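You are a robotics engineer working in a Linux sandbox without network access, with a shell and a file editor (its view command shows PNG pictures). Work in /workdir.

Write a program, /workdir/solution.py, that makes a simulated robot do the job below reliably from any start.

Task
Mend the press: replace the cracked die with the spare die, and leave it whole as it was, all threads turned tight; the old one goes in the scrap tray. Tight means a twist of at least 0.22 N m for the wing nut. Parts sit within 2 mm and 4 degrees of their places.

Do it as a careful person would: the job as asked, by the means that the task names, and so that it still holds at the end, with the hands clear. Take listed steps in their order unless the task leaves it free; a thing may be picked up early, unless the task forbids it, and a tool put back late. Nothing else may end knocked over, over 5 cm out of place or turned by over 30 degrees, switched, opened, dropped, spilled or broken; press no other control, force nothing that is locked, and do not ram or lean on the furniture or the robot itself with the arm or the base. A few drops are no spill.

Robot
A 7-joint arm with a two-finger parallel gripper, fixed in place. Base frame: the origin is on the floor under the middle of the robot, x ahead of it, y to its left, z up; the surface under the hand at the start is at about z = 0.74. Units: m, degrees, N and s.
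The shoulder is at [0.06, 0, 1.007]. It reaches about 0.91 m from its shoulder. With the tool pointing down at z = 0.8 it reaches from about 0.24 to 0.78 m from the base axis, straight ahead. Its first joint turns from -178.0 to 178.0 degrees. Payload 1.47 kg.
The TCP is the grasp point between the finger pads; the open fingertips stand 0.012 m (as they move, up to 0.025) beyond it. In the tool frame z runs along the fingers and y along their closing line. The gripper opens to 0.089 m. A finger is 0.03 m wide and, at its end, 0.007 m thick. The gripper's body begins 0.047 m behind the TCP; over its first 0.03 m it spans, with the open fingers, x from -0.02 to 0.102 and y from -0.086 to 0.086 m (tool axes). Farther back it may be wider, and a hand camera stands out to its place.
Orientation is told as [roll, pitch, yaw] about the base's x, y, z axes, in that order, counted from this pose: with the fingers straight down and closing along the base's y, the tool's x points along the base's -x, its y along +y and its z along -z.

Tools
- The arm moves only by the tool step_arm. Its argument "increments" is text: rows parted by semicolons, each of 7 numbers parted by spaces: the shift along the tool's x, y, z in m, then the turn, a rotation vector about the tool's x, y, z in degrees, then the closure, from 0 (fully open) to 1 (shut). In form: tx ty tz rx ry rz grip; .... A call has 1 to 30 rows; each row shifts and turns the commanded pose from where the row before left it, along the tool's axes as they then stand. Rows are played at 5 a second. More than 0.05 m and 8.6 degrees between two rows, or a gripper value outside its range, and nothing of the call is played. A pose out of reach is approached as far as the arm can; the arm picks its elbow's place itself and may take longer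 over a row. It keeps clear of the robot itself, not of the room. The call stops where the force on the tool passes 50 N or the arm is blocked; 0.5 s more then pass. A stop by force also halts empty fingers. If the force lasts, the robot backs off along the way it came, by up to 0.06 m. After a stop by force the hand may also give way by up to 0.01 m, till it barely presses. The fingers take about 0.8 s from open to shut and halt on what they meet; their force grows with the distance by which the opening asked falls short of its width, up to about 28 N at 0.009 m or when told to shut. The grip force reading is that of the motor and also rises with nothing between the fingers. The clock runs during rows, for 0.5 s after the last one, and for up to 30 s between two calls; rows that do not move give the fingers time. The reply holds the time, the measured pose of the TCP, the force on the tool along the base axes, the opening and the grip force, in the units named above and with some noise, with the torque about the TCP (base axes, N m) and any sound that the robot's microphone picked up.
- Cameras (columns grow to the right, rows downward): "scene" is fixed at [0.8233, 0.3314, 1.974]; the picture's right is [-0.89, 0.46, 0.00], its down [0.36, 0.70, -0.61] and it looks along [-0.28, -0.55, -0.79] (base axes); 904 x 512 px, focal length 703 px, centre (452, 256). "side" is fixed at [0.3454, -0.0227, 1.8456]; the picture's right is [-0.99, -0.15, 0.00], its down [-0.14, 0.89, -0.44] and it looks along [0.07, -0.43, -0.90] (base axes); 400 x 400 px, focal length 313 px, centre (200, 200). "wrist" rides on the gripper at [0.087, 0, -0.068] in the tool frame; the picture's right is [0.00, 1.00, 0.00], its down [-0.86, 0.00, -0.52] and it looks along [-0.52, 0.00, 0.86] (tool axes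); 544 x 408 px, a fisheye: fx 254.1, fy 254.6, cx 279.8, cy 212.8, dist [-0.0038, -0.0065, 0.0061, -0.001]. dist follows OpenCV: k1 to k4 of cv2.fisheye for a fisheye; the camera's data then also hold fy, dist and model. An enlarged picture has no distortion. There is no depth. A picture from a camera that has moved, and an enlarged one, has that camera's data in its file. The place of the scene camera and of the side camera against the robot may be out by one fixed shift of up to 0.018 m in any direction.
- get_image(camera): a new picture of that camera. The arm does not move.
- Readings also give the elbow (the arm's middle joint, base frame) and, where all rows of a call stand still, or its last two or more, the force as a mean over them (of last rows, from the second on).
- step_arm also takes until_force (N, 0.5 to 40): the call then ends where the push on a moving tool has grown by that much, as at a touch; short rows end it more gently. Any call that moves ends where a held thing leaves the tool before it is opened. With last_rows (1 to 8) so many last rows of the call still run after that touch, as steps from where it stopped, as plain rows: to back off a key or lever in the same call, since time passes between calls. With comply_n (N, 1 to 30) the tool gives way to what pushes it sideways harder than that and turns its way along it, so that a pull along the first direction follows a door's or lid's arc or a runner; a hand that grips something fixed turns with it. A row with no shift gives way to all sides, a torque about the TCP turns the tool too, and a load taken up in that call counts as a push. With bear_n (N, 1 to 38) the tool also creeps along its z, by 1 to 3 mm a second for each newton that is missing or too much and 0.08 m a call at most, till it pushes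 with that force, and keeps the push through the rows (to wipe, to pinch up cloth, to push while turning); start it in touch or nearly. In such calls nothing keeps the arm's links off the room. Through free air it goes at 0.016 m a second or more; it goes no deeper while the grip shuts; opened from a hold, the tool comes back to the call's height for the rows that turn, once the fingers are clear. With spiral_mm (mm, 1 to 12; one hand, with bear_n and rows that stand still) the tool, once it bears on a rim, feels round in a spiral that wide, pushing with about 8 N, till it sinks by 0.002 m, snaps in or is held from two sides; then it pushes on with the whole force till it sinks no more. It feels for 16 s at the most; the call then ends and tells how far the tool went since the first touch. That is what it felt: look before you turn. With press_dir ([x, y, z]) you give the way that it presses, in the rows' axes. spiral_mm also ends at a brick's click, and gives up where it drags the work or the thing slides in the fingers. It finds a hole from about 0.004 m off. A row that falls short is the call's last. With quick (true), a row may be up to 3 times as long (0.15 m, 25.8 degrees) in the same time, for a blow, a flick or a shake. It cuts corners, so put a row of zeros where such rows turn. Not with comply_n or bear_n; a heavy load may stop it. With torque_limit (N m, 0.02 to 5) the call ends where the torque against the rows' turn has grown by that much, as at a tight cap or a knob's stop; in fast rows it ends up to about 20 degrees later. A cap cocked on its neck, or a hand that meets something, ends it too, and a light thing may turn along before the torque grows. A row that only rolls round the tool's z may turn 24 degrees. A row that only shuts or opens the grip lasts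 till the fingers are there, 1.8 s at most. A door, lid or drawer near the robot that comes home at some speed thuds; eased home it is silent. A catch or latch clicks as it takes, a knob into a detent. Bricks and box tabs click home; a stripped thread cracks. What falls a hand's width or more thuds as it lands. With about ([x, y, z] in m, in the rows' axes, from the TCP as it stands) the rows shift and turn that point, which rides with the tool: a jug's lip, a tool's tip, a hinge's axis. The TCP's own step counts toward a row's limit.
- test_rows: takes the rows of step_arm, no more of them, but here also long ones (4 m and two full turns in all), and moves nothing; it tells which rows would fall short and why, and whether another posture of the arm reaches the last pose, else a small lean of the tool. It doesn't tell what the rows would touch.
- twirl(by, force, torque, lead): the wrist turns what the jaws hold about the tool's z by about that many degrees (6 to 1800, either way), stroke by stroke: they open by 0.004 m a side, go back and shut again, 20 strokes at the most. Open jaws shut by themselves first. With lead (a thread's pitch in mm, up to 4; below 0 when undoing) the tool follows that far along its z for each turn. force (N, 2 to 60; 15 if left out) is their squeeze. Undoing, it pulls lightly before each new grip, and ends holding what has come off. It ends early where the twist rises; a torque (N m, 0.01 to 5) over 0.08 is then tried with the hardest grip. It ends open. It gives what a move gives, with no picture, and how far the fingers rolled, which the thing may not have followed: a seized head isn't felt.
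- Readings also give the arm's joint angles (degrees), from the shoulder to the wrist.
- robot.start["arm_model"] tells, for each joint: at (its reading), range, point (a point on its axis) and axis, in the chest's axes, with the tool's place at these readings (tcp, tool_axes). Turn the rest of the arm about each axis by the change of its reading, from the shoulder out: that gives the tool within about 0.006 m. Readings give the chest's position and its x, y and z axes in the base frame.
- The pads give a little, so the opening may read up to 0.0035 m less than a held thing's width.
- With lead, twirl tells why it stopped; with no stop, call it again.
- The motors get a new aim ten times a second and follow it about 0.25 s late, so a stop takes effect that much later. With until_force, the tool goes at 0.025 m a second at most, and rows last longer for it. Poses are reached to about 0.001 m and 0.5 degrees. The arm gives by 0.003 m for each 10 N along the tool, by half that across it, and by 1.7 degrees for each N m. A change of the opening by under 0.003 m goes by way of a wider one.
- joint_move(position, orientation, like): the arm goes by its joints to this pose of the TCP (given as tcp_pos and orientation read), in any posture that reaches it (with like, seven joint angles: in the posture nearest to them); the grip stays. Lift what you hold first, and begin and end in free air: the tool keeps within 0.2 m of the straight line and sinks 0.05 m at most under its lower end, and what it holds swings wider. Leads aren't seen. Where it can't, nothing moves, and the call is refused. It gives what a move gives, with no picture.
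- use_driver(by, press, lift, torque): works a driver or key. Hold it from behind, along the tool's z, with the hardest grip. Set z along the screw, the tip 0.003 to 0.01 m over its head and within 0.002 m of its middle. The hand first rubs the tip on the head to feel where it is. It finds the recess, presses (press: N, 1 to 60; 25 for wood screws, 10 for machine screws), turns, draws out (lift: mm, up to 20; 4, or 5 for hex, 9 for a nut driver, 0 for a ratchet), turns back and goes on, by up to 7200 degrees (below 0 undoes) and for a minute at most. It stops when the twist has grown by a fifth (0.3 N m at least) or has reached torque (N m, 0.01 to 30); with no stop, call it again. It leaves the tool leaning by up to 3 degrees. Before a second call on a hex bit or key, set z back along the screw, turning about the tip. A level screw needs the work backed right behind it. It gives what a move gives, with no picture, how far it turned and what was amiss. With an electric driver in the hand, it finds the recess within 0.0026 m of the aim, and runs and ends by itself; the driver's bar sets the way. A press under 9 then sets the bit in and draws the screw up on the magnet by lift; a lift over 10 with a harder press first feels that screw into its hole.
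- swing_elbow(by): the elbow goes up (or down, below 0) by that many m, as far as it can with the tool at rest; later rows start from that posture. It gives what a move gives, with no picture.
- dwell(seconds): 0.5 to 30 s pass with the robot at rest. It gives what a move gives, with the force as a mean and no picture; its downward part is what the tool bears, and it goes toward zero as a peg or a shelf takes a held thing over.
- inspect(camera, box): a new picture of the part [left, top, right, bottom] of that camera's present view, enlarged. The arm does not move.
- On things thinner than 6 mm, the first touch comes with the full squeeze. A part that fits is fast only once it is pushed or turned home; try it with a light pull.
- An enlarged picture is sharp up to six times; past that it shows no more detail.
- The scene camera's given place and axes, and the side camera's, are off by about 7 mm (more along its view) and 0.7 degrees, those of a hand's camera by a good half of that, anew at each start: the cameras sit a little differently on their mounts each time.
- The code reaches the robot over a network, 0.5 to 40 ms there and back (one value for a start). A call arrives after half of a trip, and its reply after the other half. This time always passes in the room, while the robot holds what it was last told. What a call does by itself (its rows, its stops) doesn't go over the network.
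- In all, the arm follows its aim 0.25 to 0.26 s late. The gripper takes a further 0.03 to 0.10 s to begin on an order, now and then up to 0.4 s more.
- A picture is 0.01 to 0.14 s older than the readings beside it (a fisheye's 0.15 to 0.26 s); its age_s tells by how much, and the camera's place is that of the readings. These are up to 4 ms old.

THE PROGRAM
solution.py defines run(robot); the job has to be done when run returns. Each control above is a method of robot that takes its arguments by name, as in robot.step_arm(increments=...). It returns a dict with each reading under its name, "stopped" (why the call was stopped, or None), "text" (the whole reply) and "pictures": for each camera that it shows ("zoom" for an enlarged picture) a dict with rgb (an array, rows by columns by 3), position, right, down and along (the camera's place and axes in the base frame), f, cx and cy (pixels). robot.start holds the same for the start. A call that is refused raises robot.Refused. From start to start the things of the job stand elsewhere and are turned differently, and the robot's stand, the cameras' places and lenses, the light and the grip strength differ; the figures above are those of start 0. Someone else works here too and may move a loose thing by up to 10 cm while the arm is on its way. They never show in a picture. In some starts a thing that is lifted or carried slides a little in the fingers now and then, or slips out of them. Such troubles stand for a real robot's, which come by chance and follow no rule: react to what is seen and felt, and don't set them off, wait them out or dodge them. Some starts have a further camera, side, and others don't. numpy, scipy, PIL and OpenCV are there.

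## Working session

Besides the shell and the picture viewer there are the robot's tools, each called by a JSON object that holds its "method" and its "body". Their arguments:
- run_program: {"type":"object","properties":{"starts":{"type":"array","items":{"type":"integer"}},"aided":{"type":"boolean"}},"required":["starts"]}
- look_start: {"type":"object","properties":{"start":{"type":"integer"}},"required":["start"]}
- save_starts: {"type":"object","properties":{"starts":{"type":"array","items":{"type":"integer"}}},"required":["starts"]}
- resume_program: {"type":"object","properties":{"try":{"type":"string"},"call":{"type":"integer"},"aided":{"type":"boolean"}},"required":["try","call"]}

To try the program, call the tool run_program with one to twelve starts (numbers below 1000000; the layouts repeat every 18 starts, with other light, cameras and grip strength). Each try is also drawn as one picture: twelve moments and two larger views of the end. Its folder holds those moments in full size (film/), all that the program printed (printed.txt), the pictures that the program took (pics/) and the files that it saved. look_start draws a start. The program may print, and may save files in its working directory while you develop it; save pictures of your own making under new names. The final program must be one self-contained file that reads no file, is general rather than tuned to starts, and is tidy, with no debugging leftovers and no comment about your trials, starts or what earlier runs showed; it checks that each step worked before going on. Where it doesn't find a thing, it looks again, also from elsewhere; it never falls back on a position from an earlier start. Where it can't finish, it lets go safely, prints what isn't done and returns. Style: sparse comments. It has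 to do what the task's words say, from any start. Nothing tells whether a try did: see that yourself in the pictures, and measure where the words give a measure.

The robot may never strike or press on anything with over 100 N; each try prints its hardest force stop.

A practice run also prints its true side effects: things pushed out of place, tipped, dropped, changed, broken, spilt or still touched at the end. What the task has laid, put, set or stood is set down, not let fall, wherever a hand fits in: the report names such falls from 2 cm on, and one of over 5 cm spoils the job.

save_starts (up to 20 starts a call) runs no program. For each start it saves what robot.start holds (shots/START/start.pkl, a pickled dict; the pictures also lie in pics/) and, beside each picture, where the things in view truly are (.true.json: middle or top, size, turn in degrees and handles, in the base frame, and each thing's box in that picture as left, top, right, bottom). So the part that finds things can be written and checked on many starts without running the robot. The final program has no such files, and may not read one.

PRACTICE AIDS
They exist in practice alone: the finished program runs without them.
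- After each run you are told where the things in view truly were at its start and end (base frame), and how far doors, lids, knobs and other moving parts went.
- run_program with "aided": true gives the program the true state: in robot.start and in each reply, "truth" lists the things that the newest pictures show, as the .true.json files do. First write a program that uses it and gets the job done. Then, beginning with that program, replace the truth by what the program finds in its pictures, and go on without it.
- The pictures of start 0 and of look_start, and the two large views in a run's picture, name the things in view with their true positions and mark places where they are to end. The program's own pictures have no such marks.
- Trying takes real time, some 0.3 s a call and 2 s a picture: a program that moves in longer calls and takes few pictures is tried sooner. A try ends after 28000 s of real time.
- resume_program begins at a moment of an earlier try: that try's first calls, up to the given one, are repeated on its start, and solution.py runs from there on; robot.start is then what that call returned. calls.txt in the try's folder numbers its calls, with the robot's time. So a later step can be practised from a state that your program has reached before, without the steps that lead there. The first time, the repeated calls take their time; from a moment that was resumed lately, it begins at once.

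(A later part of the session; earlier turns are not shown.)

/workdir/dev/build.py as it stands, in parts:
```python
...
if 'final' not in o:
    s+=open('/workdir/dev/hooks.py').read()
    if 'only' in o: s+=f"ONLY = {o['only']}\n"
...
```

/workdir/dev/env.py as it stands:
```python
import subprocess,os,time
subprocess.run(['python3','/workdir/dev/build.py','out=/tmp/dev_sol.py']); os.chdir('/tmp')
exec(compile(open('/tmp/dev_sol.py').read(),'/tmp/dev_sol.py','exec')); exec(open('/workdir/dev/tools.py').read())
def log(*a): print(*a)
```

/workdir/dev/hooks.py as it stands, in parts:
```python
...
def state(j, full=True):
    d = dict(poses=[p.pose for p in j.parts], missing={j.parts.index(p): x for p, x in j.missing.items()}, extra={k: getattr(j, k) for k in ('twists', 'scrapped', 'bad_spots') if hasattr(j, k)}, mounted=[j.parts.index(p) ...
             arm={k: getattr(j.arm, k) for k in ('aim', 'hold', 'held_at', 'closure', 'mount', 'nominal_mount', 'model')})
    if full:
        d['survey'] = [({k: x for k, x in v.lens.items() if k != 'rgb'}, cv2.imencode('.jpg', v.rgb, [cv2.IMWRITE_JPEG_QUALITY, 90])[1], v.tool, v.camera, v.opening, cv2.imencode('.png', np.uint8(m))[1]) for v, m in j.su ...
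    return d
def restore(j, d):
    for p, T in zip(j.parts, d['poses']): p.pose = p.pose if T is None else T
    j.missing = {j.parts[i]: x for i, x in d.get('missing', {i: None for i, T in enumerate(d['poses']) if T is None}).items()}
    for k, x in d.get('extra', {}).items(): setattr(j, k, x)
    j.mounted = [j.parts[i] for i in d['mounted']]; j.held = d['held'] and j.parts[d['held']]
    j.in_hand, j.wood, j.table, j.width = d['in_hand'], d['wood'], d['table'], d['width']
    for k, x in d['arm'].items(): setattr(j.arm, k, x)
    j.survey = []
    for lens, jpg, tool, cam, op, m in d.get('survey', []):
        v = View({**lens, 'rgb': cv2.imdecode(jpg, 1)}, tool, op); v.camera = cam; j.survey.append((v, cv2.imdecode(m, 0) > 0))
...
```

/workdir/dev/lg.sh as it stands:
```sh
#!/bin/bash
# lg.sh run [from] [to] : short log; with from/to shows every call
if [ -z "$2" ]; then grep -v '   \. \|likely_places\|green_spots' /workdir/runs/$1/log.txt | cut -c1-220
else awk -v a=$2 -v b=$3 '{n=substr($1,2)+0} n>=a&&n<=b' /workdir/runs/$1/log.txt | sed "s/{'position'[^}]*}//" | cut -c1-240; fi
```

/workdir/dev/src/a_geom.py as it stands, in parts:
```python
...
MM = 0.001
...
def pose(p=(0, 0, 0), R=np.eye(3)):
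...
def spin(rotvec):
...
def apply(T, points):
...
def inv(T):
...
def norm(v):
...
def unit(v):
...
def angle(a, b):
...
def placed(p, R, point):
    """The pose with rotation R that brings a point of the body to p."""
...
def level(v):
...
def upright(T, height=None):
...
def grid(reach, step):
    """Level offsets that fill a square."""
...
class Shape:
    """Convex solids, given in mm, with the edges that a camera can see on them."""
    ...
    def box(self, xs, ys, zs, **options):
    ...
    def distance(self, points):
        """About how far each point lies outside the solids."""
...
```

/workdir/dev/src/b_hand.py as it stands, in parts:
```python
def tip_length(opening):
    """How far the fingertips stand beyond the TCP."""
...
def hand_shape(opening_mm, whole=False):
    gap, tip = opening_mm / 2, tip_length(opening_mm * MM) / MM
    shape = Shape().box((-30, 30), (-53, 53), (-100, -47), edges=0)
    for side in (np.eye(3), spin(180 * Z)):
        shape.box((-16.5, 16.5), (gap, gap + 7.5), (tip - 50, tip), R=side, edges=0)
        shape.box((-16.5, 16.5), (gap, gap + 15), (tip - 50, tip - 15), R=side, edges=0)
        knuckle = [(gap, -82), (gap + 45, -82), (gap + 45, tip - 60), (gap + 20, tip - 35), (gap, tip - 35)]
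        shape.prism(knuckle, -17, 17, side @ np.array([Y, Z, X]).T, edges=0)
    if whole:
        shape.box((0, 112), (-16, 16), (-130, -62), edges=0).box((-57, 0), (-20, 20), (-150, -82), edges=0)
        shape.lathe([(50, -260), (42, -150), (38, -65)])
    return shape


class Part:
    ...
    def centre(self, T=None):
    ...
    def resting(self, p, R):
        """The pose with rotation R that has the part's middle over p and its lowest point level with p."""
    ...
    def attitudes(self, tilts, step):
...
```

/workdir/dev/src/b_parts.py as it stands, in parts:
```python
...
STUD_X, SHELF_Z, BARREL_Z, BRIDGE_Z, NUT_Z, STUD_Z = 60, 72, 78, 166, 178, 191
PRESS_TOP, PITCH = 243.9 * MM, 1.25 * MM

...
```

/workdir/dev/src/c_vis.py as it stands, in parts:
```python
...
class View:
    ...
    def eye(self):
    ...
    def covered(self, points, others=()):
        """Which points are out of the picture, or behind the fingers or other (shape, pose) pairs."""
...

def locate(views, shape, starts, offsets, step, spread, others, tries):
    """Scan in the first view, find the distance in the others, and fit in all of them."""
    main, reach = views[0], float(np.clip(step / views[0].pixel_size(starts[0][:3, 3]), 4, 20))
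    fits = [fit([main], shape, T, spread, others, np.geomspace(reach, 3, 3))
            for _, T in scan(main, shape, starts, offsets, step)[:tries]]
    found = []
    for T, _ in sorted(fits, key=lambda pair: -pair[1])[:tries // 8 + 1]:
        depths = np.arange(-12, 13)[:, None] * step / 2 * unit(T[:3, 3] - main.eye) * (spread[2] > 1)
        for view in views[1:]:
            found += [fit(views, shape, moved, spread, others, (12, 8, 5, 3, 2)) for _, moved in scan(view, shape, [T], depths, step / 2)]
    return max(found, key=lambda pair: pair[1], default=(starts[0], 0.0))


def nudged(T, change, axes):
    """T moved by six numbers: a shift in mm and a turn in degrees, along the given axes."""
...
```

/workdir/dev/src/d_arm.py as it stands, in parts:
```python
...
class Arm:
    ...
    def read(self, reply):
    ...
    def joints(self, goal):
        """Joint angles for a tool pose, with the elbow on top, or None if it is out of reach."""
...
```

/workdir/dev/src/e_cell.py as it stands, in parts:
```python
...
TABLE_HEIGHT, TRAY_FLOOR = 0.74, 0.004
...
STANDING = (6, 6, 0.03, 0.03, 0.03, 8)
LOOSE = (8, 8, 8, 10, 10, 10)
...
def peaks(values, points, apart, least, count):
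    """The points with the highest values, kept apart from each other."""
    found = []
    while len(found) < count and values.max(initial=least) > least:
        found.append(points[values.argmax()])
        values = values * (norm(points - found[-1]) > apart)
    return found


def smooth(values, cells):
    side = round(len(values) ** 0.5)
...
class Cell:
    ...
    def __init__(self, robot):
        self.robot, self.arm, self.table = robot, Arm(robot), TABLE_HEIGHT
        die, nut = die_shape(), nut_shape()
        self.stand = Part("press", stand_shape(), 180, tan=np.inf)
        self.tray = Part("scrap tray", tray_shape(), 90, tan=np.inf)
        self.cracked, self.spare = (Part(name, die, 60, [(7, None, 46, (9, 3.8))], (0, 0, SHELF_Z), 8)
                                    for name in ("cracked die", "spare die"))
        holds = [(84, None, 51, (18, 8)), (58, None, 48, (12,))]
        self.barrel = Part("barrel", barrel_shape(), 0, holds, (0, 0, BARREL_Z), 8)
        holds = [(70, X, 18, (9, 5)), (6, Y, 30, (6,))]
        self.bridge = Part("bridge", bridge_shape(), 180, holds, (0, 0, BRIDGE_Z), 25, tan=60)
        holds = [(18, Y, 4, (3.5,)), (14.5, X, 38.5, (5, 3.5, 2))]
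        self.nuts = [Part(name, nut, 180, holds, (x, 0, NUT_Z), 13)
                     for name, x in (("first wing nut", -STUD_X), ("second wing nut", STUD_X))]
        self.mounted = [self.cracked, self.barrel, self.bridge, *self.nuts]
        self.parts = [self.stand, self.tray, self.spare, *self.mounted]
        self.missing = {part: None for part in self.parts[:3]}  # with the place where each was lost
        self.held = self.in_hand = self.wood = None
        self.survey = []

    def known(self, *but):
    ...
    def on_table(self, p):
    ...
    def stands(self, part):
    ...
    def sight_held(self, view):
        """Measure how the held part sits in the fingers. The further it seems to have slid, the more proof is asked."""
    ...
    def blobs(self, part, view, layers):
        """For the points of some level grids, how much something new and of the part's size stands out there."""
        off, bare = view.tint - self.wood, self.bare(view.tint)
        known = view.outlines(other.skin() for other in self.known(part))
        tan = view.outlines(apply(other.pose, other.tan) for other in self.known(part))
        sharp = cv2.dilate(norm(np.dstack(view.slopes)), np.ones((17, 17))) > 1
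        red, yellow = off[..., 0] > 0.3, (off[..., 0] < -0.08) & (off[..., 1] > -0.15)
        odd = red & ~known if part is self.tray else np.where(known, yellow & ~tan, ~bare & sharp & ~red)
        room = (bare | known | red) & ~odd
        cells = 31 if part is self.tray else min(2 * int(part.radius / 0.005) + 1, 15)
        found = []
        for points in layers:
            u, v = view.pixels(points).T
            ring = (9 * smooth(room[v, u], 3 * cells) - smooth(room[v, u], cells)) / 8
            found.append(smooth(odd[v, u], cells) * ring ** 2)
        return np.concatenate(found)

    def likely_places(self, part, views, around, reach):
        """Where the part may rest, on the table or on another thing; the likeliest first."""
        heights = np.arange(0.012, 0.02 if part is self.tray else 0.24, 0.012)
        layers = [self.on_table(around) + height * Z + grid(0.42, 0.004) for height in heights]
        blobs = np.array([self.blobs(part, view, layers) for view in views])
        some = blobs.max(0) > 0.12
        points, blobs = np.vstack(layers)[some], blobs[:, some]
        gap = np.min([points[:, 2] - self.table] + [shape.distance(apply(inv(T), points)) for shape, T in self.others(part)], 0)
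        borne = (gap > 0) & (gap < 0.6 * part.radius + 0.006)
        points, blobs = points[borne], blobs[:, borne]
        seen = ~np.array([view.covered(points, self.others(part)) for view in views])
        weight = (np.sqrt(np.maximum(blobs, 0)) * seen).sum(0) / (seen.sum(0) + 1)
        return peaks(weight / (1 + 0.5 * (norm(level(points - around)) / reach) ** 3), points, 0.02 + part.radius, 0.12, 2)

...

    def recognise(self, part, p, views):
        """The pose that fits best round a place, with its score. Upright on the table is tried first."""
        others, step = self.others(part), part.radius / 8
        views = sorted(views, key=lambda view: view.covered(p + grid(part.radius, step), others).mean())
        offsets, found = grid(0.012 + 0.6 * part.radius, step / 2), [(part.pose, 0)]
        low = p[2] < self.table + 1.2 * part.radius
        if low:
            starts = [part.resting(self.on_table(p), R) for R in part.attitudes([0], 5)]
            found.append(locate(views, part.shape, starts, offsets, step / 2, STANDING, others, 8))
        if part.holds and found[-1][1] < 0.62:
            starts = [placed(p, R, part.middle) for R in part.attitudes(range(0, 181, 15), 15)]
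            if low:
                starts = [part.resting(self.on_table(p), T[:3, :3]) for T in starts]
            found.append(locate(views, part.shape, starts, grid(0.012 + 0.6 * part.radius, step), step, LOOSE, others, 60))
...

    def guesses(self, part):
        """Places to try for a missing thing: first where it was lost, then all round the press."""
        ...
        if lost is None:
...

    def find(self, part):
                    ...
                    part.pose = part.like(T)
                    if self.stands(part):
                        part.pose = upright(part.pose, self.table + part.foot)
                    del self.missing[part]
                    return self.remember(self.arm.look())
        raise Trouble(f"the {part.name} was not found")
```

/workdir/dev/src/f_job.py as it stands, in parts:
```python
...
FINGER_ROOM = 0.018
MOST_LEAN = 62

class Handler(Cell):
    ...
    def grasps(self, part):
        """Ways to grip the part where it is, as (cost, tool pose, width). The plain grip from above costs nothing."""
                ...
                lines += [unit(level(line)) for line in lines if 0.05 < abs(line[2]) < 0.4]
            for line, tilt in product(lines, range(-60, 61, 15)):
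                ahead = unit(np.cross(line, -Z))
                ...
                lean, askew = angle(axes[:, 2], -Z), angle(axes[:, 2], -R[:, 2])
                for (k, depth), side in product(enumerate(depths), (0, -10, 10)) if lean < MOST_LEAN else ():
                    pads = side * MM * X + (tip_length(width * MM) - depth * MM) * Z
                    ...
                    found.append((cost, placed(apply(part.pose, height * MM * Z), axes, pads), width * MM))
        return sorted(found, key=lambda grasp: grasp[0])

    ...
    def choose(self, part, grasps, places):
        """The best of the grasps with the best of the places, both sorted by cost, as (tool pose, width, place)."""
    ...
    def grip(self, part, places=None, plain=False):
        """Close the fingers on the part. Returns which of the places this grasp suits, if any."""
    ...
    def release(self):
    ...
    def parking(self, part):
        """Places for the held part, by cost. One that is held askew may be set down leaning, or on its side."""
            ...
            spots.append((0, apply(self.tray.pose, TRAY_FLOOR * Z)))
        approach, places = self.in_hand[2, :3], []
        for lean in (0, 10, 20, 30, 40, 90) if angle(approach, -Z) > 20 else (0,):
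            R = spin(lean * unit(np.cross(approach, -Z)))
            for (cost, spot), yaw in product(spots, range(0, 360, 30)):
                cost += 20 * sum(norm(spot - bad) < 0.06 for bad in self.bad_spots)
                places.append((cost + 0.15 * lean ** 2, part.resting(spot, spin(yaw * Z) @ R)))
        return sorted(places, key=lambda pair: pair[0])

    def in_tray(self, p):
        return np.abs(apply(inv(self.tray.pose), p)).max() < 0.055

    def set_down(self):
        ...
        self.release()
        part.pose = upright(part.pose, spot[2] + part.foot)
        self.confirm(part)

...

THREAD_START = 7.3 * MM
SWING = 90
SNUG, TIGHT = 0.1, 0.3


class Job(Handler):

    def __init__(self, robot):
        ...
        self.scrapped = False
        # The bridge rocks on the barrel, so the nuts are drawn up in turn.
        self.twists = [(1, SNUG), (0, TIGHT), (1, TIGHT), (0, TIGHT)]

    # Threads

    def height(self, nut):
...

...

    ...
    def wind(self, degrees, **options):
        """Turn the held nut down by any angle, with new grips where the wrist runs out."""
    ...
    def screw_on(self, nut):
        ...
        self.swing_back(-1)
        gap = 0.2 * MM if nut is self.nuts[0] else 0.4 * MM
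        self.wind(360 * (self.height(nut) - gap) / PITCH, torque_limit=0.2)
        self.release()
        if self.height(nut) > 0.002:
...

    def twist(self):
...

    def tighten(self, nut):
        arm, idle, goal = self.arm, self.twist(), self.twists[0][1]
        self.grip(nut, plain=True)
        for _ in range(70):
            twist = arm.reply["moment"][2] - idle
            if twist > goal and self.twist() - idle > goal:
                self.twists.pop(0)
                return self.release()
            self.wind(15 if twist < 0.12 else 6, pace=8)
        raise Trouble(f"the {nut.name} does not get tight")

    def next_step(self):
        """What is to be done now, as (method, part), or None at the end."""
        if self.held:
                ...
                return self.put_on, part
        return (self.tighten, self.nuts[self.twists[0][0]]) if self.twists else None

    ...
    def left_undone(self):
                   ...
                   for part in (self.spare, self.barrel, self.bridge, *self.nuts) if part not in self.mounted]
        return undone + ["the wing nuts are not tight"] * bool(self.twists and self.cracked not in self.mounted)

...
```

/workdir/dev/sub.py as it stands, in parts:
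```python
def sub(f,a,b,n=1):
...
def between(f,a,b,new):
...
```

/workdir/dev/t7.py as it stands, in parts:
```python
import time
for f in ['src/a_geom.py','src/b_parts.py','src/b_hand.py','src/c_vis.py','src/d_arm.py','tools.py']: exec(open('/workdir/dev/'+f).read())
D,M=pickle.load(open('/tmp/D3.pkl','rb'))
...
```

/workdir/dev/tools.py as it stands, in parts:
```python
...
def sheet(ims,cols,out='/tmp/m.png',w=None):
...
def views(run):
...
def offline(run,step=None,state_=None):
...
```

```bash
cd /workdir; for s in 101 104 108; do awk '/== .* tighten/{n++} n==2||n==4' runs/025_start$s/log.txt | grep "   \. " | grep -v "op 0.02" | sed 's/.*\. \(.....\).*M \[[^,]*, [^,]*, \([^]]*\)\].*/\1 \2/' | awk '{printf "%s%s", ($1=="dwell")?" ":" |", $2} END{print ""}'; done; dev/lg.sh 025_start106 340 349 | cut -c1-200;  dev/lg.sh 025_start111 104 110 | cut -c1-200; dev/lg.sh 025_start111 | tail -3 | cut -c1-200
```

```text
 |0.03 |0.06 |0.09 |0.15 |0.13 |0.13 |0.15 |0.13 |0.18 |0.22 |0.25 |0.28 |0.29 |0.32 0.23 0.19 0.2 0.16 |0.36 0.24 0.17 0.14 0.17 |0.35 0.31 0.28 0.19 0.13 |0.43 0.33 0.26 0.2 0.23 |0.45 0.42 0.29 0.21 0.27 |-0.08 |-0.14 |0.67 0.58 0.56 0.47 0.44
 |-0.03 |0.06 |0.1 |0.17 |0.16 |0.16 |0.21 |0.21 |0.27 |0.27 |0.29 0.19 0.17 0.15 0.1 |0.29 0.17 0.22 0.19 0.12 |0.35 0.25 0.17 0.12 0.13 |0.34 0.23 0.17 0.19 0.15 |0.39 0.24 0.27 0.21 0.1 |0.48 0.41 0.31 0.23 0.21 |-0.03 |0.02 |0.61 0.52 0.51 0.42 0.25
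 |0.06 |0.09 |0.19 |0.21 |0.18 |0.22 |0.21 |0.21 |0.25 |0.31 0.2 0.15 0.17 0.14 |0.27 |0.33 0.24 0.16 0.16 0.15 |0.26 |0.4 0.25 0.2 0.23 0.16 |0.45 0.28 0.22 0.25 0.2 |0.4 0.37 0.27 0.19 0.2 |0.52 0.29 0.37 0.19 0.31 |0.39 0.35 0.38 0.35 0.25 |0.13 |0.62 0.46 0.4 0.4 0.31
[340 532] sight bridge True [ 438.52 -374.85  936.62] yaw 45.3 tilt 0.0 | err [0.52 0.15 0.62] yaw 0.3 truetilt 0 (0.1s) [0.73]
[340 532] ===== 11 put_on first wing nut
[340 532] choose first wing nut (-90, 'lean', 0, 'w', 0.004, 'tcp', array([-0. , -0. , 38.9]), array([ 396.33, -417.46,  918.1 ]), 45, 0) (0.3s) []
[341 533]    . step_ 2  [0.4394, -0.3776, 1.0357] [0.2, 0.1, 135.2] F [-0.05, 0.27, -0.02] M [-0.01, 0.0, 0.03] op 0.0226 j -3.5 -0.3  
[342 534]    . step_ 1  [0.4393, -0.3774, 1.0393] [0.2, 0.0, 135.2] F [-0.1, 0.3, 0.0] M [-0.01, 0.0, 0.0] op 0.0226 j -3.5 -0.3  
[343 535]    . joint 1  [0.2582, -0.3261, 1.0398] [0.0, -0.1, 90.2] F [0.5, -0.2, 0.5] M [0.02, 0.02, -0.01] op 0.0226 j -1.8 31.6  
[344 538]    . step_ 9  [0.2585, -0.3269, 0.8113] [-0.1, -0.1, 90.1] F [0.0, 0.1, -0.2] M [-0.03, 0.0, -0.03] op 0.0226 j -3.8 31.0  
[345 538] sight first wing nut True [ 260.64 -328.44  750.95] yaw 89.7 tilt 0.0 | err [-32.36  52.56  -0.05] yaw 19.7 truetilt 0 (0.5s) [0.21 0.71 0.71 0.71 0.46 0.42]
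[346 539]    . step_ 2  [0.2613, -0.3288, 0.8114] [-0.1, 0.0, 89.7] F [0.8, 0.8, 0.4] M [0.02, -0.01, 0.02] op 0.0226 j -3.7 31.6  
[347 541]    . step_ 7 {'until_force': 5} [0.2607, -0.3284, 0.7783] [-0.1, -0.1, 89.6] F [0.0, 0.1, 0.1] M [-0.01, 0.01, 0.0] op 0.0226 j -3.9 31.0  
[347 541] settle [ 0.06  0.04 -0.7 ] [ 0.1  -0.1  -0.07] (0.0s) []
[348 542]    . step_ 2  [0.2607, -0.3293, 0.7782] [-0.1, -0.1, 89.6] F [-0.33, -0.03, -0.32] M [0.02, -0.01, -0.02] op 0.0001 j -3.9 30.9  
[349 543]    . step_ 2  [0.2608, -0.3293, 0.7783] [-0.1, -0.1, 89.6] F [0.25, -0.12, 0.03] M [0.0, -0.01, -0.03] op 0.0219 j -3.9 30.9  
[349 543] TROUBLE put_on the first wing nut is not where it should be < put_on grip take_hold lose
[104 183]    . step_ 11  [0.5158, -0.4379, 0.9761] [-0.1, -0.1, 37.0] F [0.4, 0.1, 0.0] M [0.0, 0.02, 0.0] op 0.022 j -26.5 91.1  
[105 185]    . step_ 3  [0.5161, -0.4372, 0.9657] [0.0, -0.1, 36.6] F [-0.3, 1.4, -0.2] M [0.02, 0.0, 0.0] op 0.022 j -26.5 91.3  
[106 186]    . step_ 2  [0.5169, -0.438, 0.9655] [0.0, -0.1, 36.6] F [0.52, -0.71, 0.12] M [-0.05, -0.03, -0.01] op 0.0041 j -26.5 91.3  
[107 187]    . step_ 3  [0.5169, -0.438, 0.9655] [0.2, 0.0, 36.6] F [1.93, -2.28, -6.54] M [-0.08, -0.04, -0.02] op 0.0041 j -26.4 91.4  
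[108 191]    . step_ 16 {'torque_limit': 0.2} [0.516, -0.4381, 0.9709] [0.2, 0.0, -142.1] F [0.1, 0.2, 0.2] M [-0.01, 0.04, -0.01] op 0.0041 j 2.6 -81.0  
[108 191] comes_up True (181.3,) 8.1 (0.0s) []
[109 193]    . step_ 6 {'until_force': 14} [0.5158, -0.4383, 0.9937] [0.1, 0.0, -141.7] F [-0.9, -0.2, 0.0] M [0.0, -0.05, 0.0] op 0.0 j 2.6 -81.4 STOP stopped in row 6: the held thing left the tool; 
[109 193]       SLID second wing nut [-119.82   13.67   35.55] [0.431, -0.523, 0.929] 0
[109 193] TROUBLE clear_away stopped in row 6: the held thing left the tool; the commanded pose is now the measured one < clear_away lift feel play
[110 194]    . dwell 1 {'seconds': 1} [0.5158, -0.4383, 0.9937] [0.1, 0.0, -141.7] F [-0.08, -0.08, 0.04] M [0.02, 0.0, -0.01] op 0.0 j 2.6 -81.4  
[110 194]       SLID second wing nut [-119.82   13.67   35.55] [0.431, -0.523, 0.929] 0
[260 569] recognise second wing nut [ 707.13 -389.68  752.  ] 0.59 tilt 122 (16.9s) [0.34 0.33 0.3  0.32 0.33 0.3  0.28 0.3 ]
[261 569] find second wing nut [ 707.31 -389.77  746.2 ] yaw -168.7 tilt 122.5 | err [ 0.31  0.23 -1.8 ] yaw 0.3 truetilt 124 (18.8s) [0.34 0.33 0.3  0.32 0.33 0.3  0.28 0.3 ]
[261 569] ===== 15 clear_away second wing nut
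```

```bash
cd /workdir; for s in 100 103 104 106 107 109 110; do echo $s; dev/lg.sh 025_start$s | grep -A7 -m1 "TROUBLE" | grep "recog\|find \|=====" | cut -c1-150; done; grep -h "SLID" runs/025_start1*/log.txt | wc -l; for s in runs/025_start1*; do echo $s $(grep -c "sight_held" $s/log.txt) $(grep -c "sight_held.*False" $s/log.txt) $(grep -c "sight .*False" $s/log.txt) $(grep -c SLID $s/log.txt); done
```

```text
100
[189 339] ===== 5 g first wing nut
[208 368] recognise first wing nut [ 413.76 -307.47  752.  ] 0.65 tilt 0 (1.9s) [0.69 0.69 0.68 0.69 0.43 0.46 0.41 0.44]
[209 368] find first wing nut [ 415.49 -313.    750.85] yaw 150.5 tilt 0.0 | err [-0.51  0.   -0.15] yaw -0.5 truetilt 0 (3.3s) [0.69 0.69 0.68 0.69 0
[209 368] ===== 6 clear_away bridge
103
[331 542] ===== 12 g first wing nut
[349 571] recognise first wing nut [ 446.47 -216.77  751.9 ] 0.64 tilt 0 (1.8s) [0.66 0.66 0.66 0.54 0.53 0.54 0.66 0.53]
[350 571] find first wing nut [ 453.81 -217.46  750.75] yaw 114.5 tilt 0.0 | err [-0.19  0.54 -0.25] yaw 0.5 truetilt 0 (3.3s) [0.66 0.66 0.66 0.54 0.
[350 571] ===== 13 put_on first wing nut
104
[411 669] ===== 13 g second wing nut
[429 696] recognise second wing nut [ 313.82 -336.54  751.7 ] 0.68 tilt 1 (17.0s) [0.62 0.62 0.45 0.47 0.46 0.46 0.44 0.48]
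[430 696] find second wing nut [ 315.94 -336.27  750.55] yaw 118.6 tilt 0.0 | err [-1.06 -0.27 -0.45] yaw 0.6 truetilt 0 (18.2s) [0.62 0.62 0.45 0.47 
[430 696] ===== 14 put_on second wing nut
106
[351 547] ===== 12 g first wing nut
[370 577] recognise first wing nut [ 296.64 -392.44  752.1 ] 0.65 tilt 1 (17.2s) [0.69 0.61 0.69 0.61 0.69 0.6  0.45 0.49]
[371 577] find first wing nut [ 300.03 -391.87  750.95] yaw 66.3 tilt 0.0 | err [ 1.03 -0.87 -0.05] yaw 0.3 truetilt 0 (18.7s) [0.69 0.61 0.69 0.61 0.
[371 577] ===== 13 put_on first wing nut
107
[332 538] ===== 12 g first wing nut
[350 567] recognise first wing nut [ 410.3  -361.96  752.  ] 0.63 tilt 0 (1.8s) [0.71 0.71 0.71 0.49 0.49 0.71 0.54 0.53]
[351 567] find first wing nut [ 404.85 -361.12  750.85] yaw 101.0 tilt 0.0 | err [-0.15 -0.12 -0.15] yaw -0.0 truetilt 0 (3.2s) [0.71 0.71 0.71 0.49 0
[351 567] ===== 13 put_on first wing nut
109
[307 515] ===== 11 g bridge
[325 547] recognise bridge [ 580.51 -357.17  788.  ] 0.7 tilt 0 (2.5s) [0.75 0.75 0.75 0.75 0.75 0.24 0.25 0.3 ]
[326 547] find bridge [ 590.26 -358.83  788.52] yaw 59.5 tilt 0.0 | err [-0.74  0.17  0.52] yaw 0.5 truetilt 0 (6.3s) [0.75 0.75 0.75 0.75 0.75 0.24 0
[326 547] ===== 12 put_on bridge
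110
[115 198] ===== 4 g second wing nut
[124 208] recognise second wing nut [ 445.13 -367.34  934.05] 0.7 tilt 39 (14.9s) [0.73 0.46 0.73 0.43 0.47 0.48 0.73 0.4 ]
[125 208] find second wing nut [ 433.92 -379.98  931.47] yaw -154.1 tilt 38.9 | err [-0.08  0.02 -0.53] yaw -0.1 truetilt 39 (14.9s) [0.73 0.46 0.73 0
[125 208] ===== 5 clear_away second wing nut
20
runs/025_start100 10 0 0 2
runs/025_start101 11 0 0 0
runs/025_start102 12 0 0 3
runs/025_start103 11 0 3 2
runs/025_start104 11 0 0 3
runs/025_start105 11 0 0 0
runs/025_start106 12 0 0 0
runs/025_start107 11 0 3 0
runs/025_start108 11 0 0 3
runs/025_start109 10 0 3 0
runs/025_start110 12 0 0 5
runs/025_start111 0 0 0 2
```

```bash
cd /workdir; cat > /tmp/t.py <<'EOF'
exec(open('/workdir/dev/env.py').read())
V=views('025_start106'); ims=[]
for v in V:
    if v.call in (345,) or 351<v.call<362:
        print(v.call,[(t['centre'],t['yaw']) for t in v.truth if t['name']=='wing nut'], v.lens.get('age_s'))
        ims.append(Image.fromarray(v.rgb))
V=views('025_start111')
for v in V:
    if 128<v.call<139: ims.append(Image.fromarray(v.rgb))
sheet(ims[:8],4,w=400)
EOF
python3 /tmp/t.py; dev/lg.sh 025_start106 | grep "wing nut" | grep sight | cut -c1-150 | head -12
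```

```text
345 [([0.319, -0.265, 0.751], 120.0), ([0.293, -0.381, 0.751], -110.0)] 0.197
355 [([0.319, -0.265, 0.751], 120.0), ([0.299, -0.391, 0.751], -114.0)] 0.215
358 [([0.319, -0.265, 0.751], 120.0), ([0.299, -0.391, 0.751], -114.0)] 0.205
361 [([0.319, -0.265, 0.751], 120.0), ([0.299, -0.391, 0.751], -114.0)] 0.205
[45 68] sight second wing nut True [ 480.95 -331.96  928.95] yaw 45.2 tilt 0.0 | err [-0.05  0.04 -0.05] yaw 0.2 truetilt 0 (0.1s) [0.74]
[107 183] sight_held second wing nut True [ 319.17 -266.5   800.54] yaw -60.2 tilt 0.2 | err [0.17 0.5  0.54] yaw -0.2 truetilt 0 inhand [-0.06 -0.33 
[113 190] sight second wing nut True [ 318.56 -265.08  750.95] yaw -59.8 tilt 0.0 | err [-0.44 -0.08 -0.05] yaw 0.2 truetilt 0 (0.1s) [0.65]
[118 196] sight first wing nut True [ 395.63 -416.92  928.95] yaw 45.4 tilt 0.0 | err [-0.37  0.08 -0.05] yaw 0.4 truetilt 0 (0.1s) [0.72]
[183 320] sight_held first wing nut True [ 258.14 -324.56  802.24] yaw 90.0 tilt 0.4 | err [ 0.14 -0.56  0.24] yaw 0.0 truetilt 0 inhand [ 1.37 -0.24 
[189 327] sight first wing nut True [ 258.26 -325.7   750.95] yaw 90.2 tilt 0.0 | err [ 0.26 -0.7  -0.05] yaw 0.2 truetilt 0 (0.1s) [0.69]
[345 538] sight first wing nut True [ 260.64 -328.44  750.95] yaw 89.7 tilt 0.0 | err [-32.36  52.56  -0.05] yaw 19.7 truetilt 0 (0.5s) [0.21 0.71 0.7
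[375 600] sight first wing nut True [ 300.36 -391.38  750.95] yaw 66.6 tilt 0.0 | err [ 1.36 -0.38 -0.05] yaw 0.6 truetilt 0 (0.1s) [0.62]
[383 611] sight_held first wing nut True [ 395.77 -416.66  962.45] yaw 45.4 tilt 0.1 | err [0.77 0.34 0.45] yaw 0.4 truetilt 1 inhand [ 0.42 -0.09 39.
[445 719] sight second wing nut True [ 318.67 -264.91  750.95] yaw -59.9 tilt 0.0 | err [-0.33  0.09 -0.05] yaw 0.1 truetilt 0 (0.1s) [0.67]
[453 731] sight_held second wing nut True [ 480.62 -330.79  961.95] yaw 45.3 tilt 0.3 | err [-0.38  0.21 -0.05] yaw 0.3 truetilt 1 inhand [-0.42 -0.21
[516 837] sight second wing nut True [ 480.24 -331.6   929.34] yaw -143.8 tilt 0.0 | err [0.24 0.4  0.34] yaw 0.2 truetilt 0 (0.1s) [0.76]
```

View /tmp/m.png

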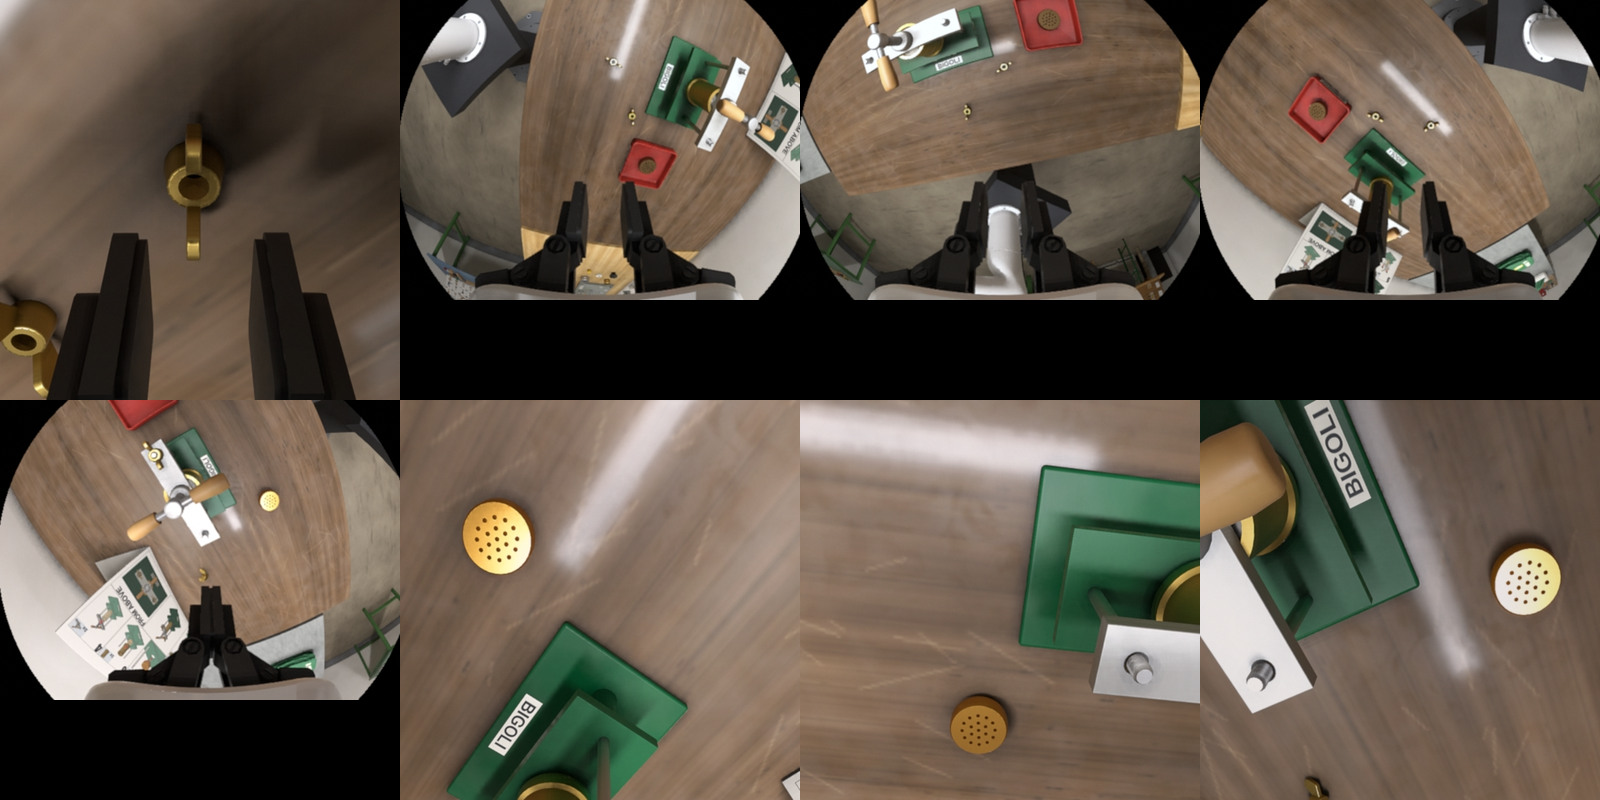

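```bash
cd /workdir/dev
cat > /tmp/e.py <<'EOF'
exec(open('sub.py').read())
between('src/b_hand.py', "    gap, tip = opening_mm / 2", "        knuckle =", """    gap, tip, half = opening_mm / 2, tip_length(opening_mm * MM) / MM, PAD + (0.2 if whole else 1.5)
    shape = Shape().box((-30, 30), (-53, 53), (-100, -47), edges=0)
    for side in (np.eye(3), spin(180 * Z)):
        shape.box((-half, half), (gap, gap + 7.5), (tip - 50, tip), R=side, edges=0)
        shape.box((-16.5, 16.5), (gap, gap + 15), (tip - 50, tip - 15), R=side, edges=0)
""")
sub('src/b_parts.py', "PRESS_TOP, PITCH = 243.9 * MM, 1.25 * MM", "PRESS_TOP, PITCH, THREAD_START = 243.9 * MM, 1.25 * MM, 7.5 * MM\nPAD = 15  # half the width of a finger")
sub('src/f_job.py', "THREAD_START = 7.3 * MM\nSWING = 90\nSNUG, TIGHT = 0.1, 0.3\n", "SWING = 90  # how far the last joint goes either way in a stroke\nTIGHT = 0.3\n")
sub('src/f_job.py', "MOST_LEAN = 62", "MOST_LEAN = 72")
sub('src/f_job.py', "product(lines, range(-60, 61, 15))", "product(lines, range(-70, 71, 10))")
between('src/f_job.py', "                for (k, depth), side in product", "        return sorted(found", """                for (k, depth), side in product(enumerate(depths), (0, -1, 1)) if lean < MOST_LEAN else ():
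                    pads = side * (PAD - min(depth, 6)) * MM * X + (tip_length(width * MM) - depth * MM) * Z
                    cost = (lean / 6) ** 2 + (askew / 6) ** 2 + 30 * rank + 15 * k + 30 * abs(side)
                    found.append((cost, placed(apply(part.pose, height * MM * Z), axes, pads), width * MM))
""")
sub('src/e_cell.py', "(14.5, X, 38.5, (5, 3.5, 2))", "(12.5, X, 38.5, (5, 3.5, 2.7, 2))")
between('src/f_job.py', "        approach, places = self.in_hand", "    def in_tray", """        approach, places = self.in_hand[2, :3], []
        hand = apply(inv(self.in_hand), hand_shape(round(self.width / MM) + 4, True).skin)
        for lean in (0, 8, 16, 24, 32, 90, 120) if angle(approach, -Z) > 20 else (0,):
            R = spin(lean * unit(np.cross(approach, -Z)))
            short = max((part.shape.skin @ R[2]).min() - (hand @ R[2]).min() + 1.5 * MM, 0)
            for (cost, spot), yaw in product(spots, range(0, 360, 30)) if short < 0.017 else ():
                cost += 0.1 * lean ** 2 + 3 * short / MM + 20 * sum(norm(spot - bad) < 0.06 for bad in self.bad_spots)
                places.append((cost, part.resting(spot + short * Z, spin(yaw * Z) @ R)))
        return sorted(places, key=lambda pair: pair[0])

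""")
sub('src/f_job.py', "part.pose = upright(part.pose, spot[2] + part.foot)", "part.pose = upright(part.pose, self.table + TRAY_FLOOR * self.in_tray(spot) + part.foot)")
between('src/f_job.py', "        # The bridge rocks on", "    # Threads", "        self.loose = self.nuts[::-1]\n\n")
sub('src/f_job.py', """        gap = 0.2 * MM if nut is self.nuts[0] else 0.4 * MM
        self.wind(360 * (self.height(nut) - gap) / PITCH, torque_limit=0.2)
""", """        self.wind(360 * self.height(nut) / PITCH - 30, torque_limit=0.2)
""")
between('src/f_job.py', "    def tighten(self, nut):", "    def next_step", '''    def tighten(self, nut):
        """Draw a nut up a little. The bridge rocks on the barrel, so the nuts take turns until both are tight."""
        arm, idle = self.arm, self.twist()
        self.grip(nut, plain=True)
        self.loose.reverse()
        for _ in range(7):
            self.wind(4.5, pace=8)
            if arm.reply["moment"][2] - idle > TIGHT and self.twist() - idle > TIGHT:
                self.loose.remove(nut)
                break
        self.release()

''')
sub('src/f_job.py', "(self.tighten, self.nuts[self.twists[0][0]]) if self.twists else None", "(self.tighten, self.loose[0]) if self.loose else None")
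sub('src/f_job.py', 'return undone + ["the wing nuts are not tight"] * bool(self.twists and self.cracked not in self.mounted)', 'return undone + [f"the {nut.name} is not tight" for nut in self.loose if nut in self.mounted and self.scrapped]')
sub('hooks.py', "for k in ('twists', 'scrapped', 'bad_spots')", "for k in ('scrapped', 'bad_spots')")
sub('hooks.py', "d = dict(poses=", "d = dict(loose=[j.parts.index(p) for p in j.loose], poses=")
sub('hooks.py', "    for k, x in d.get('extra'", "    if 'loose' in d: j.loose = [j.parts[i] for i in d['loose']]\n    for k, x in d.get('extra'")
# finder
sub('src/c_vis.py', '''def locate(views, shape, starts, offsets, step, spread, others, tries):
    """Scan in the first view, find the distance in the others, and fit in all of them."""''', '''def locate(views, shape, starts, offsets, step, spread, others, tries):
    """Scan in the first view, find the distance in the others, and fit in all. Returns (pose, score) pairs."""''')
sub('src/c_vis.py', "    return max(found, key=lambda pair: pair[1], default=(starts[0], 0.0))\n\n\ndef nudged", "    return found\n\n\ndef nudged")
between('src/e_cell.py', "    def recognise(", "    def guesses", '''    def may_rest(self, part, T, views):
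        """Whether the part could be at this pose: borne by something, in plain view, and not mistaken for its twin."""
        skin, others = part.skin(T), self.others(part)
        gaps = [skin[:, 2].min() - self.table] + [shape.distance(apply(inv(at), skin)).min() for shape, at in others]
        twin = any(other.shape is part.shape and norm(other.centre() - part.centre(T)) < 0.01 for other in self.known(part))
        return (gaps[0] > -0.004 and min(gaps) < 0.005 and not twin
                and np.mean([view.covered(skin, others) for view in views]) < 0.65)

    def recognise(self, part, p, views):
        """The pose that fits best round a place, with its score. Upright on the table is tried first."""
        others, step, reach = self.others(part), part.radius / 8, 0.012 + 0.6 * part.radius
        views = sorted(views, key=lambda view: view.covered(p + grid(part.radius, step), others).mean())
        low, best = p[2] < self.table + 1.2 * part.radius, (part.pose, 0)
        rounds = [([0], 5, step / 2, STANDING, 8)] * bool(low) + [(range(0, 181, 15), 15, step, LOOSE, 60)] * bool(part.holds)
        for tilts, turn, pitch, spread, tries in rounds:
            starts = [part.resting(self.on_table(p), R) if low else placed(p, R, part.middle) for R in part.attitudes(tilts, turn)]
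            found = locate(views, part.shape, starts, grid(reach, pitch), pitch, spread, others, tries)
            best = max([best] + [pair for pair in found if self.may_rest(part, pair[0], views)], key=lambda pair: pair[1])
            if best[1] > 0.6:
                break
        return best

''')
sub('src/e_cell.py', """                    if self.stands(part):
                        part.pose = upright(part.pose, self.table + part.foot)
""", """                    if self.stands(part):
                        part.pose = upright(part.pose, self.table + part.foot)
                    elif part.skin()[:, 2].min() < self.table + 0.002:
                        part.pose = part.resting(self.on_table(part.centre()), part.pose[:3, :3])
""")
sub('src/e_cell.py', """        odd = red & ~known if part is self.tray else np.where(known, yellow & ~tan, ~bare & sharp & ~red)
        room = (bare | known | red) & ~odd
""", """        glare = (off[..., 1] < -0.1) & (off[..., 2] > 0) & ~yellow & (part is not self.bridge)
        odd = red & ~known if part is self.tray else np.where(known, yellow & ~tan, ~bare & sharp & ~red & ~glare)
        room = (bare | known | red | glare) & ~odd
""")
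sub('src/e_cell.py', "0.02 + part.radius, 0.12, 2)", "0.02 + part.radius, 0.12, 3)")
EOF
python3 /tmp/e.py; cat > /tmp/t.py <<'EOF'
exec(open('/workdir/dev/env.py').read())
run='025_start111'; V=views(run); j=offline(run,4); nut=j.nuts[1]
W=[v for v in V if v.lens.get('model')=='fisheye' and v.call>121]
print([v.call for v in V if v.call>111])
for k in range(0,9,4):
    print(np.round(j.likely_places(nut,W[k:k+3],j.missing[nut],0.15),3))
C=[v for v in V if 130<v.call<=138]; print(len(C)); j.recognise(nut,np.array([.5246,-.3739,.764]),C)
C=[v for v in V if 232<v.call<=240]; T,s=j.recognise(nut,np.array([.7025,-.3911,.752]),C)
print(nut.skin(T)[:,2].min(), nut.centre(T), nut.centre(nut.resting(j.on_table(nut.centre(T)),T[:3,:3])), T[:3,:3])
del j.missing[nut]
T0=nut.resting(j.on_table(nut.centre(T)),T[:3,:3])
for at,yaw in [(None,0),((0.5,-0.2),0),((0.5,-0.2),90),((0.5,-0.2),180),((0.5,-0.2),270),((0.35,-0.4),45),((0.35,-0.4),225)]:
    nut.pose=T0 if at is None else nut.resting(np.array([*at,j.table]),spin(yaw*Z)@T0[:3,:3]); j.held=None
    c=j.choose(nut,j.grasps(nut),[(0,nut.pose)])
    if c:
        j.held=nut; j.width=c[1]; j.in_hand=inv(c[0])@nut.pose; print('   contact',apply(j.in_hand,0.0125*Z)*1000, 'cam up',c[0][2,0]>0)
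        d=j.choose(nut,[(0,c[0],c[1])],j.parking(nut))
        if d: print('   drop',(nut.skin(d[2])[:,2].min()-j.table)*1000, np.round(j.arm.joints(d[2]@inv(j.in_hand))))
EOF
python3 /tmp/t.py | cut -c1-200
```

```text
[114, 117, 120, 123, 126, 129, 132, 135, 138, 139, 144, 147, 150, 153, 156, 159, 160, 165, 168, 171, 174, 177, 180, 183, 186, 189, 190, 195, 198, 201, 204, 207, 210, 211, 216, 219, 222, 225, 228, 231,
likely_places second wing nut 3 [[0.701, -0.39, 0.752], [0.705, -0.546, 0.752], [0.389, -0.514, 0.8]] (2.7s) []
[[ 0.7  -0.39  0.75]
 [ 0.7  -0.55  0.75]
 [ 0.39 -0.51  0.8 ]]
likely_places second wing nut 3 [[0.701, -0.39, 0.752], [0.713, -0.55, 0.752], [0.385, -0.502, 0.788]] (3.1s) []
[[ 0.7  -0.39  0.75]
 [ 0.71 -0.55  0.75]
 [ 0.39 -0.5   0.79]]
likely_places second wing nut 3 [[0.701, -0.39, 0.752], [0.713, -0.546, 0.752], [0.529, -0.434, 0.884]] (3.1s) []
[[ 0.7  -0.39  0.75]
 [ 0.71 -0.55  0.75]
 [ 0.53 -0.43  0.88]]
3
recognise second wing nut [ 524.6 -373.9  764. ] 0.22 tilt 90 (17.0s) [0.22 0.2  0.22 0.19 0.21 0.2  0.2  0.2 ]
recognise second wing nut [ 702.5 -391.1  752. ] 0.61 tilt 123 (16.9s) [0.35 0.31 0.36 0.26 0.36 0.3  0.29 0.31]
0.7396605097757275 [ 0.71 -0.39  0.75] [ 0.71 -0.39  0.75] [[ 0.98  0.11  0.17]
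 [ 0.2  -0.53 -0.83]
 [ 0.    0.84 -0.54]]
choose second wing nut (101, 'lean', 40, 'w', 0.0385, 'tcp', array([ 0.  , 17.09, -3.46]), array([ 705.3 , -380.7 ,  753.32]), 11, 123) (0.6s) []
   contact [11.5   0.   20.36] cam up False
choose second wing nut (101, 'lean', 40, 'w', 0.0385, 'tcp', array([ 0.  , 17.09, -3.46]), array([ 348.9 , -379.16,  754.94]), 150, 120) (0.2s) []
   drop 2.404813508405157 [-67.  37.   0. 103.  35.  72.  33.]
choose second wing nut (-78, 'lean', 40, 'w', 0.0385, 'tcp', array([ 0.  , 21.68,  3.75]), array([ 498.18, -191.03,  753.32]), 11, 123) (0.1s) []
   contact [11.5  -0.   20.36] cam up False
choose second wing nut (-78, 'lean', 40, 'w', 0.0385, 'tcp', array([ 0.  , 21.68,  3.75]), array([ 352.1 , -373.62,  755.28]), 150, 16) (0.5s) []
   drop 12.836594098809107 [ -75.   57.    0.   80.   41.   99. -151.]
choose second wing nut (-168, 'lean', 50, 'w', 0.0385, 'tcp', array([-0.  , 22.87,  7.65]), array([ 491.03, -201.82,  753.32]), 101, 123) (0.0s) []
   contact [-11.5    0.    20.36] cam up True
choose second wing nut (-168, 'lean', 50, 'w', 0.0385, 'tcp', array([-0.  , 22.87,  7.65]), array([ 350.72, -376.  ,  750.73]), 150, 32) (0.2s) []
   drop 6.04131124686258 [-68.  38.   0. 102.  33.  72.  33.]
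choose second wing nut (-78, 'lean', 60, 'w', 0.0385, 'tcp', array([ 0.  , 23.37, 11.7 ]), array([ 501.82, -208.97,  753.32]), -169, 123) (0.0s) []
   contact [-11.5    0.    20.36] cam up True
choose second wing nut (-78, 'lean', 60, 'w', 0.0385, 'tcp', array([ 0.  , 23.37, 11.7 ]), array([ 351.39, -374.85,  749.27]), 150, 24) (0.2s) []
   drop 5.6664011790714675 [-67.  36.   0. 103.  32.  69.  34.]
choose second wing nut (12, 'lean', 50, 'w', 0.0385, 'tcp', array([-0.  , 22.87,  7.65]), array([ 508.97, -198.18,  753.32]), -79, 123) (0.1s) []
   contact [-11.5   -0.    20.36] cam up True
choose second wing nut (12, 'lean', 50, 'w', 0.0385, 'tcp', array([-0.  , 22.87,  7.65]), array([ 350.72, -376.  ,  750.73]), 150, 32) (0.2s) []
   drop 6.04131124686258 [-68.  38.   0. 102.  33.  72.  33.]
choose second wing nut (146, 'lean', 10, 'w', 0.0385, 'tcp', array([ 0.  , 14.4 , -5.92]), array([ 342.37, -394.95,  753.32]), 56, 123) (0.1s) []
   contact [-11.5   -0.    20.36] cam up True
choose second wing nut (146, 'lean', 10, 'w', 0.0385, 'tcp', array([ 0.  , 14.4 , -5.92]), array([ 353.6 , -381.88,  754.74]), 180, 90) (0.3s) []
   drop 5.894859129362384 [-58.  33.   0. 104.  13.  63.  24.]
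choose second wing nut (-33, 'lean', 50, 'w', 0.0385, 'tcp', array([ 0.  , 22.87,  7.65]), array([ 357.63, -405.05,  753.32]), -124, 123) (0.0s) []
   contact [-11.5    0.    20.36] cam up True
choose second wing nut (-33, 'lean', 50, 'w', 0.0385, 'tcp', array([ 0.  , 22.87,  7.65]), array([ 350.72, -376.  ,  750.73]), 150, 32) (0.2s) []
   drop 6.041311246862802 [-68.  38.   0. 102.  33.  72.  33.]
```

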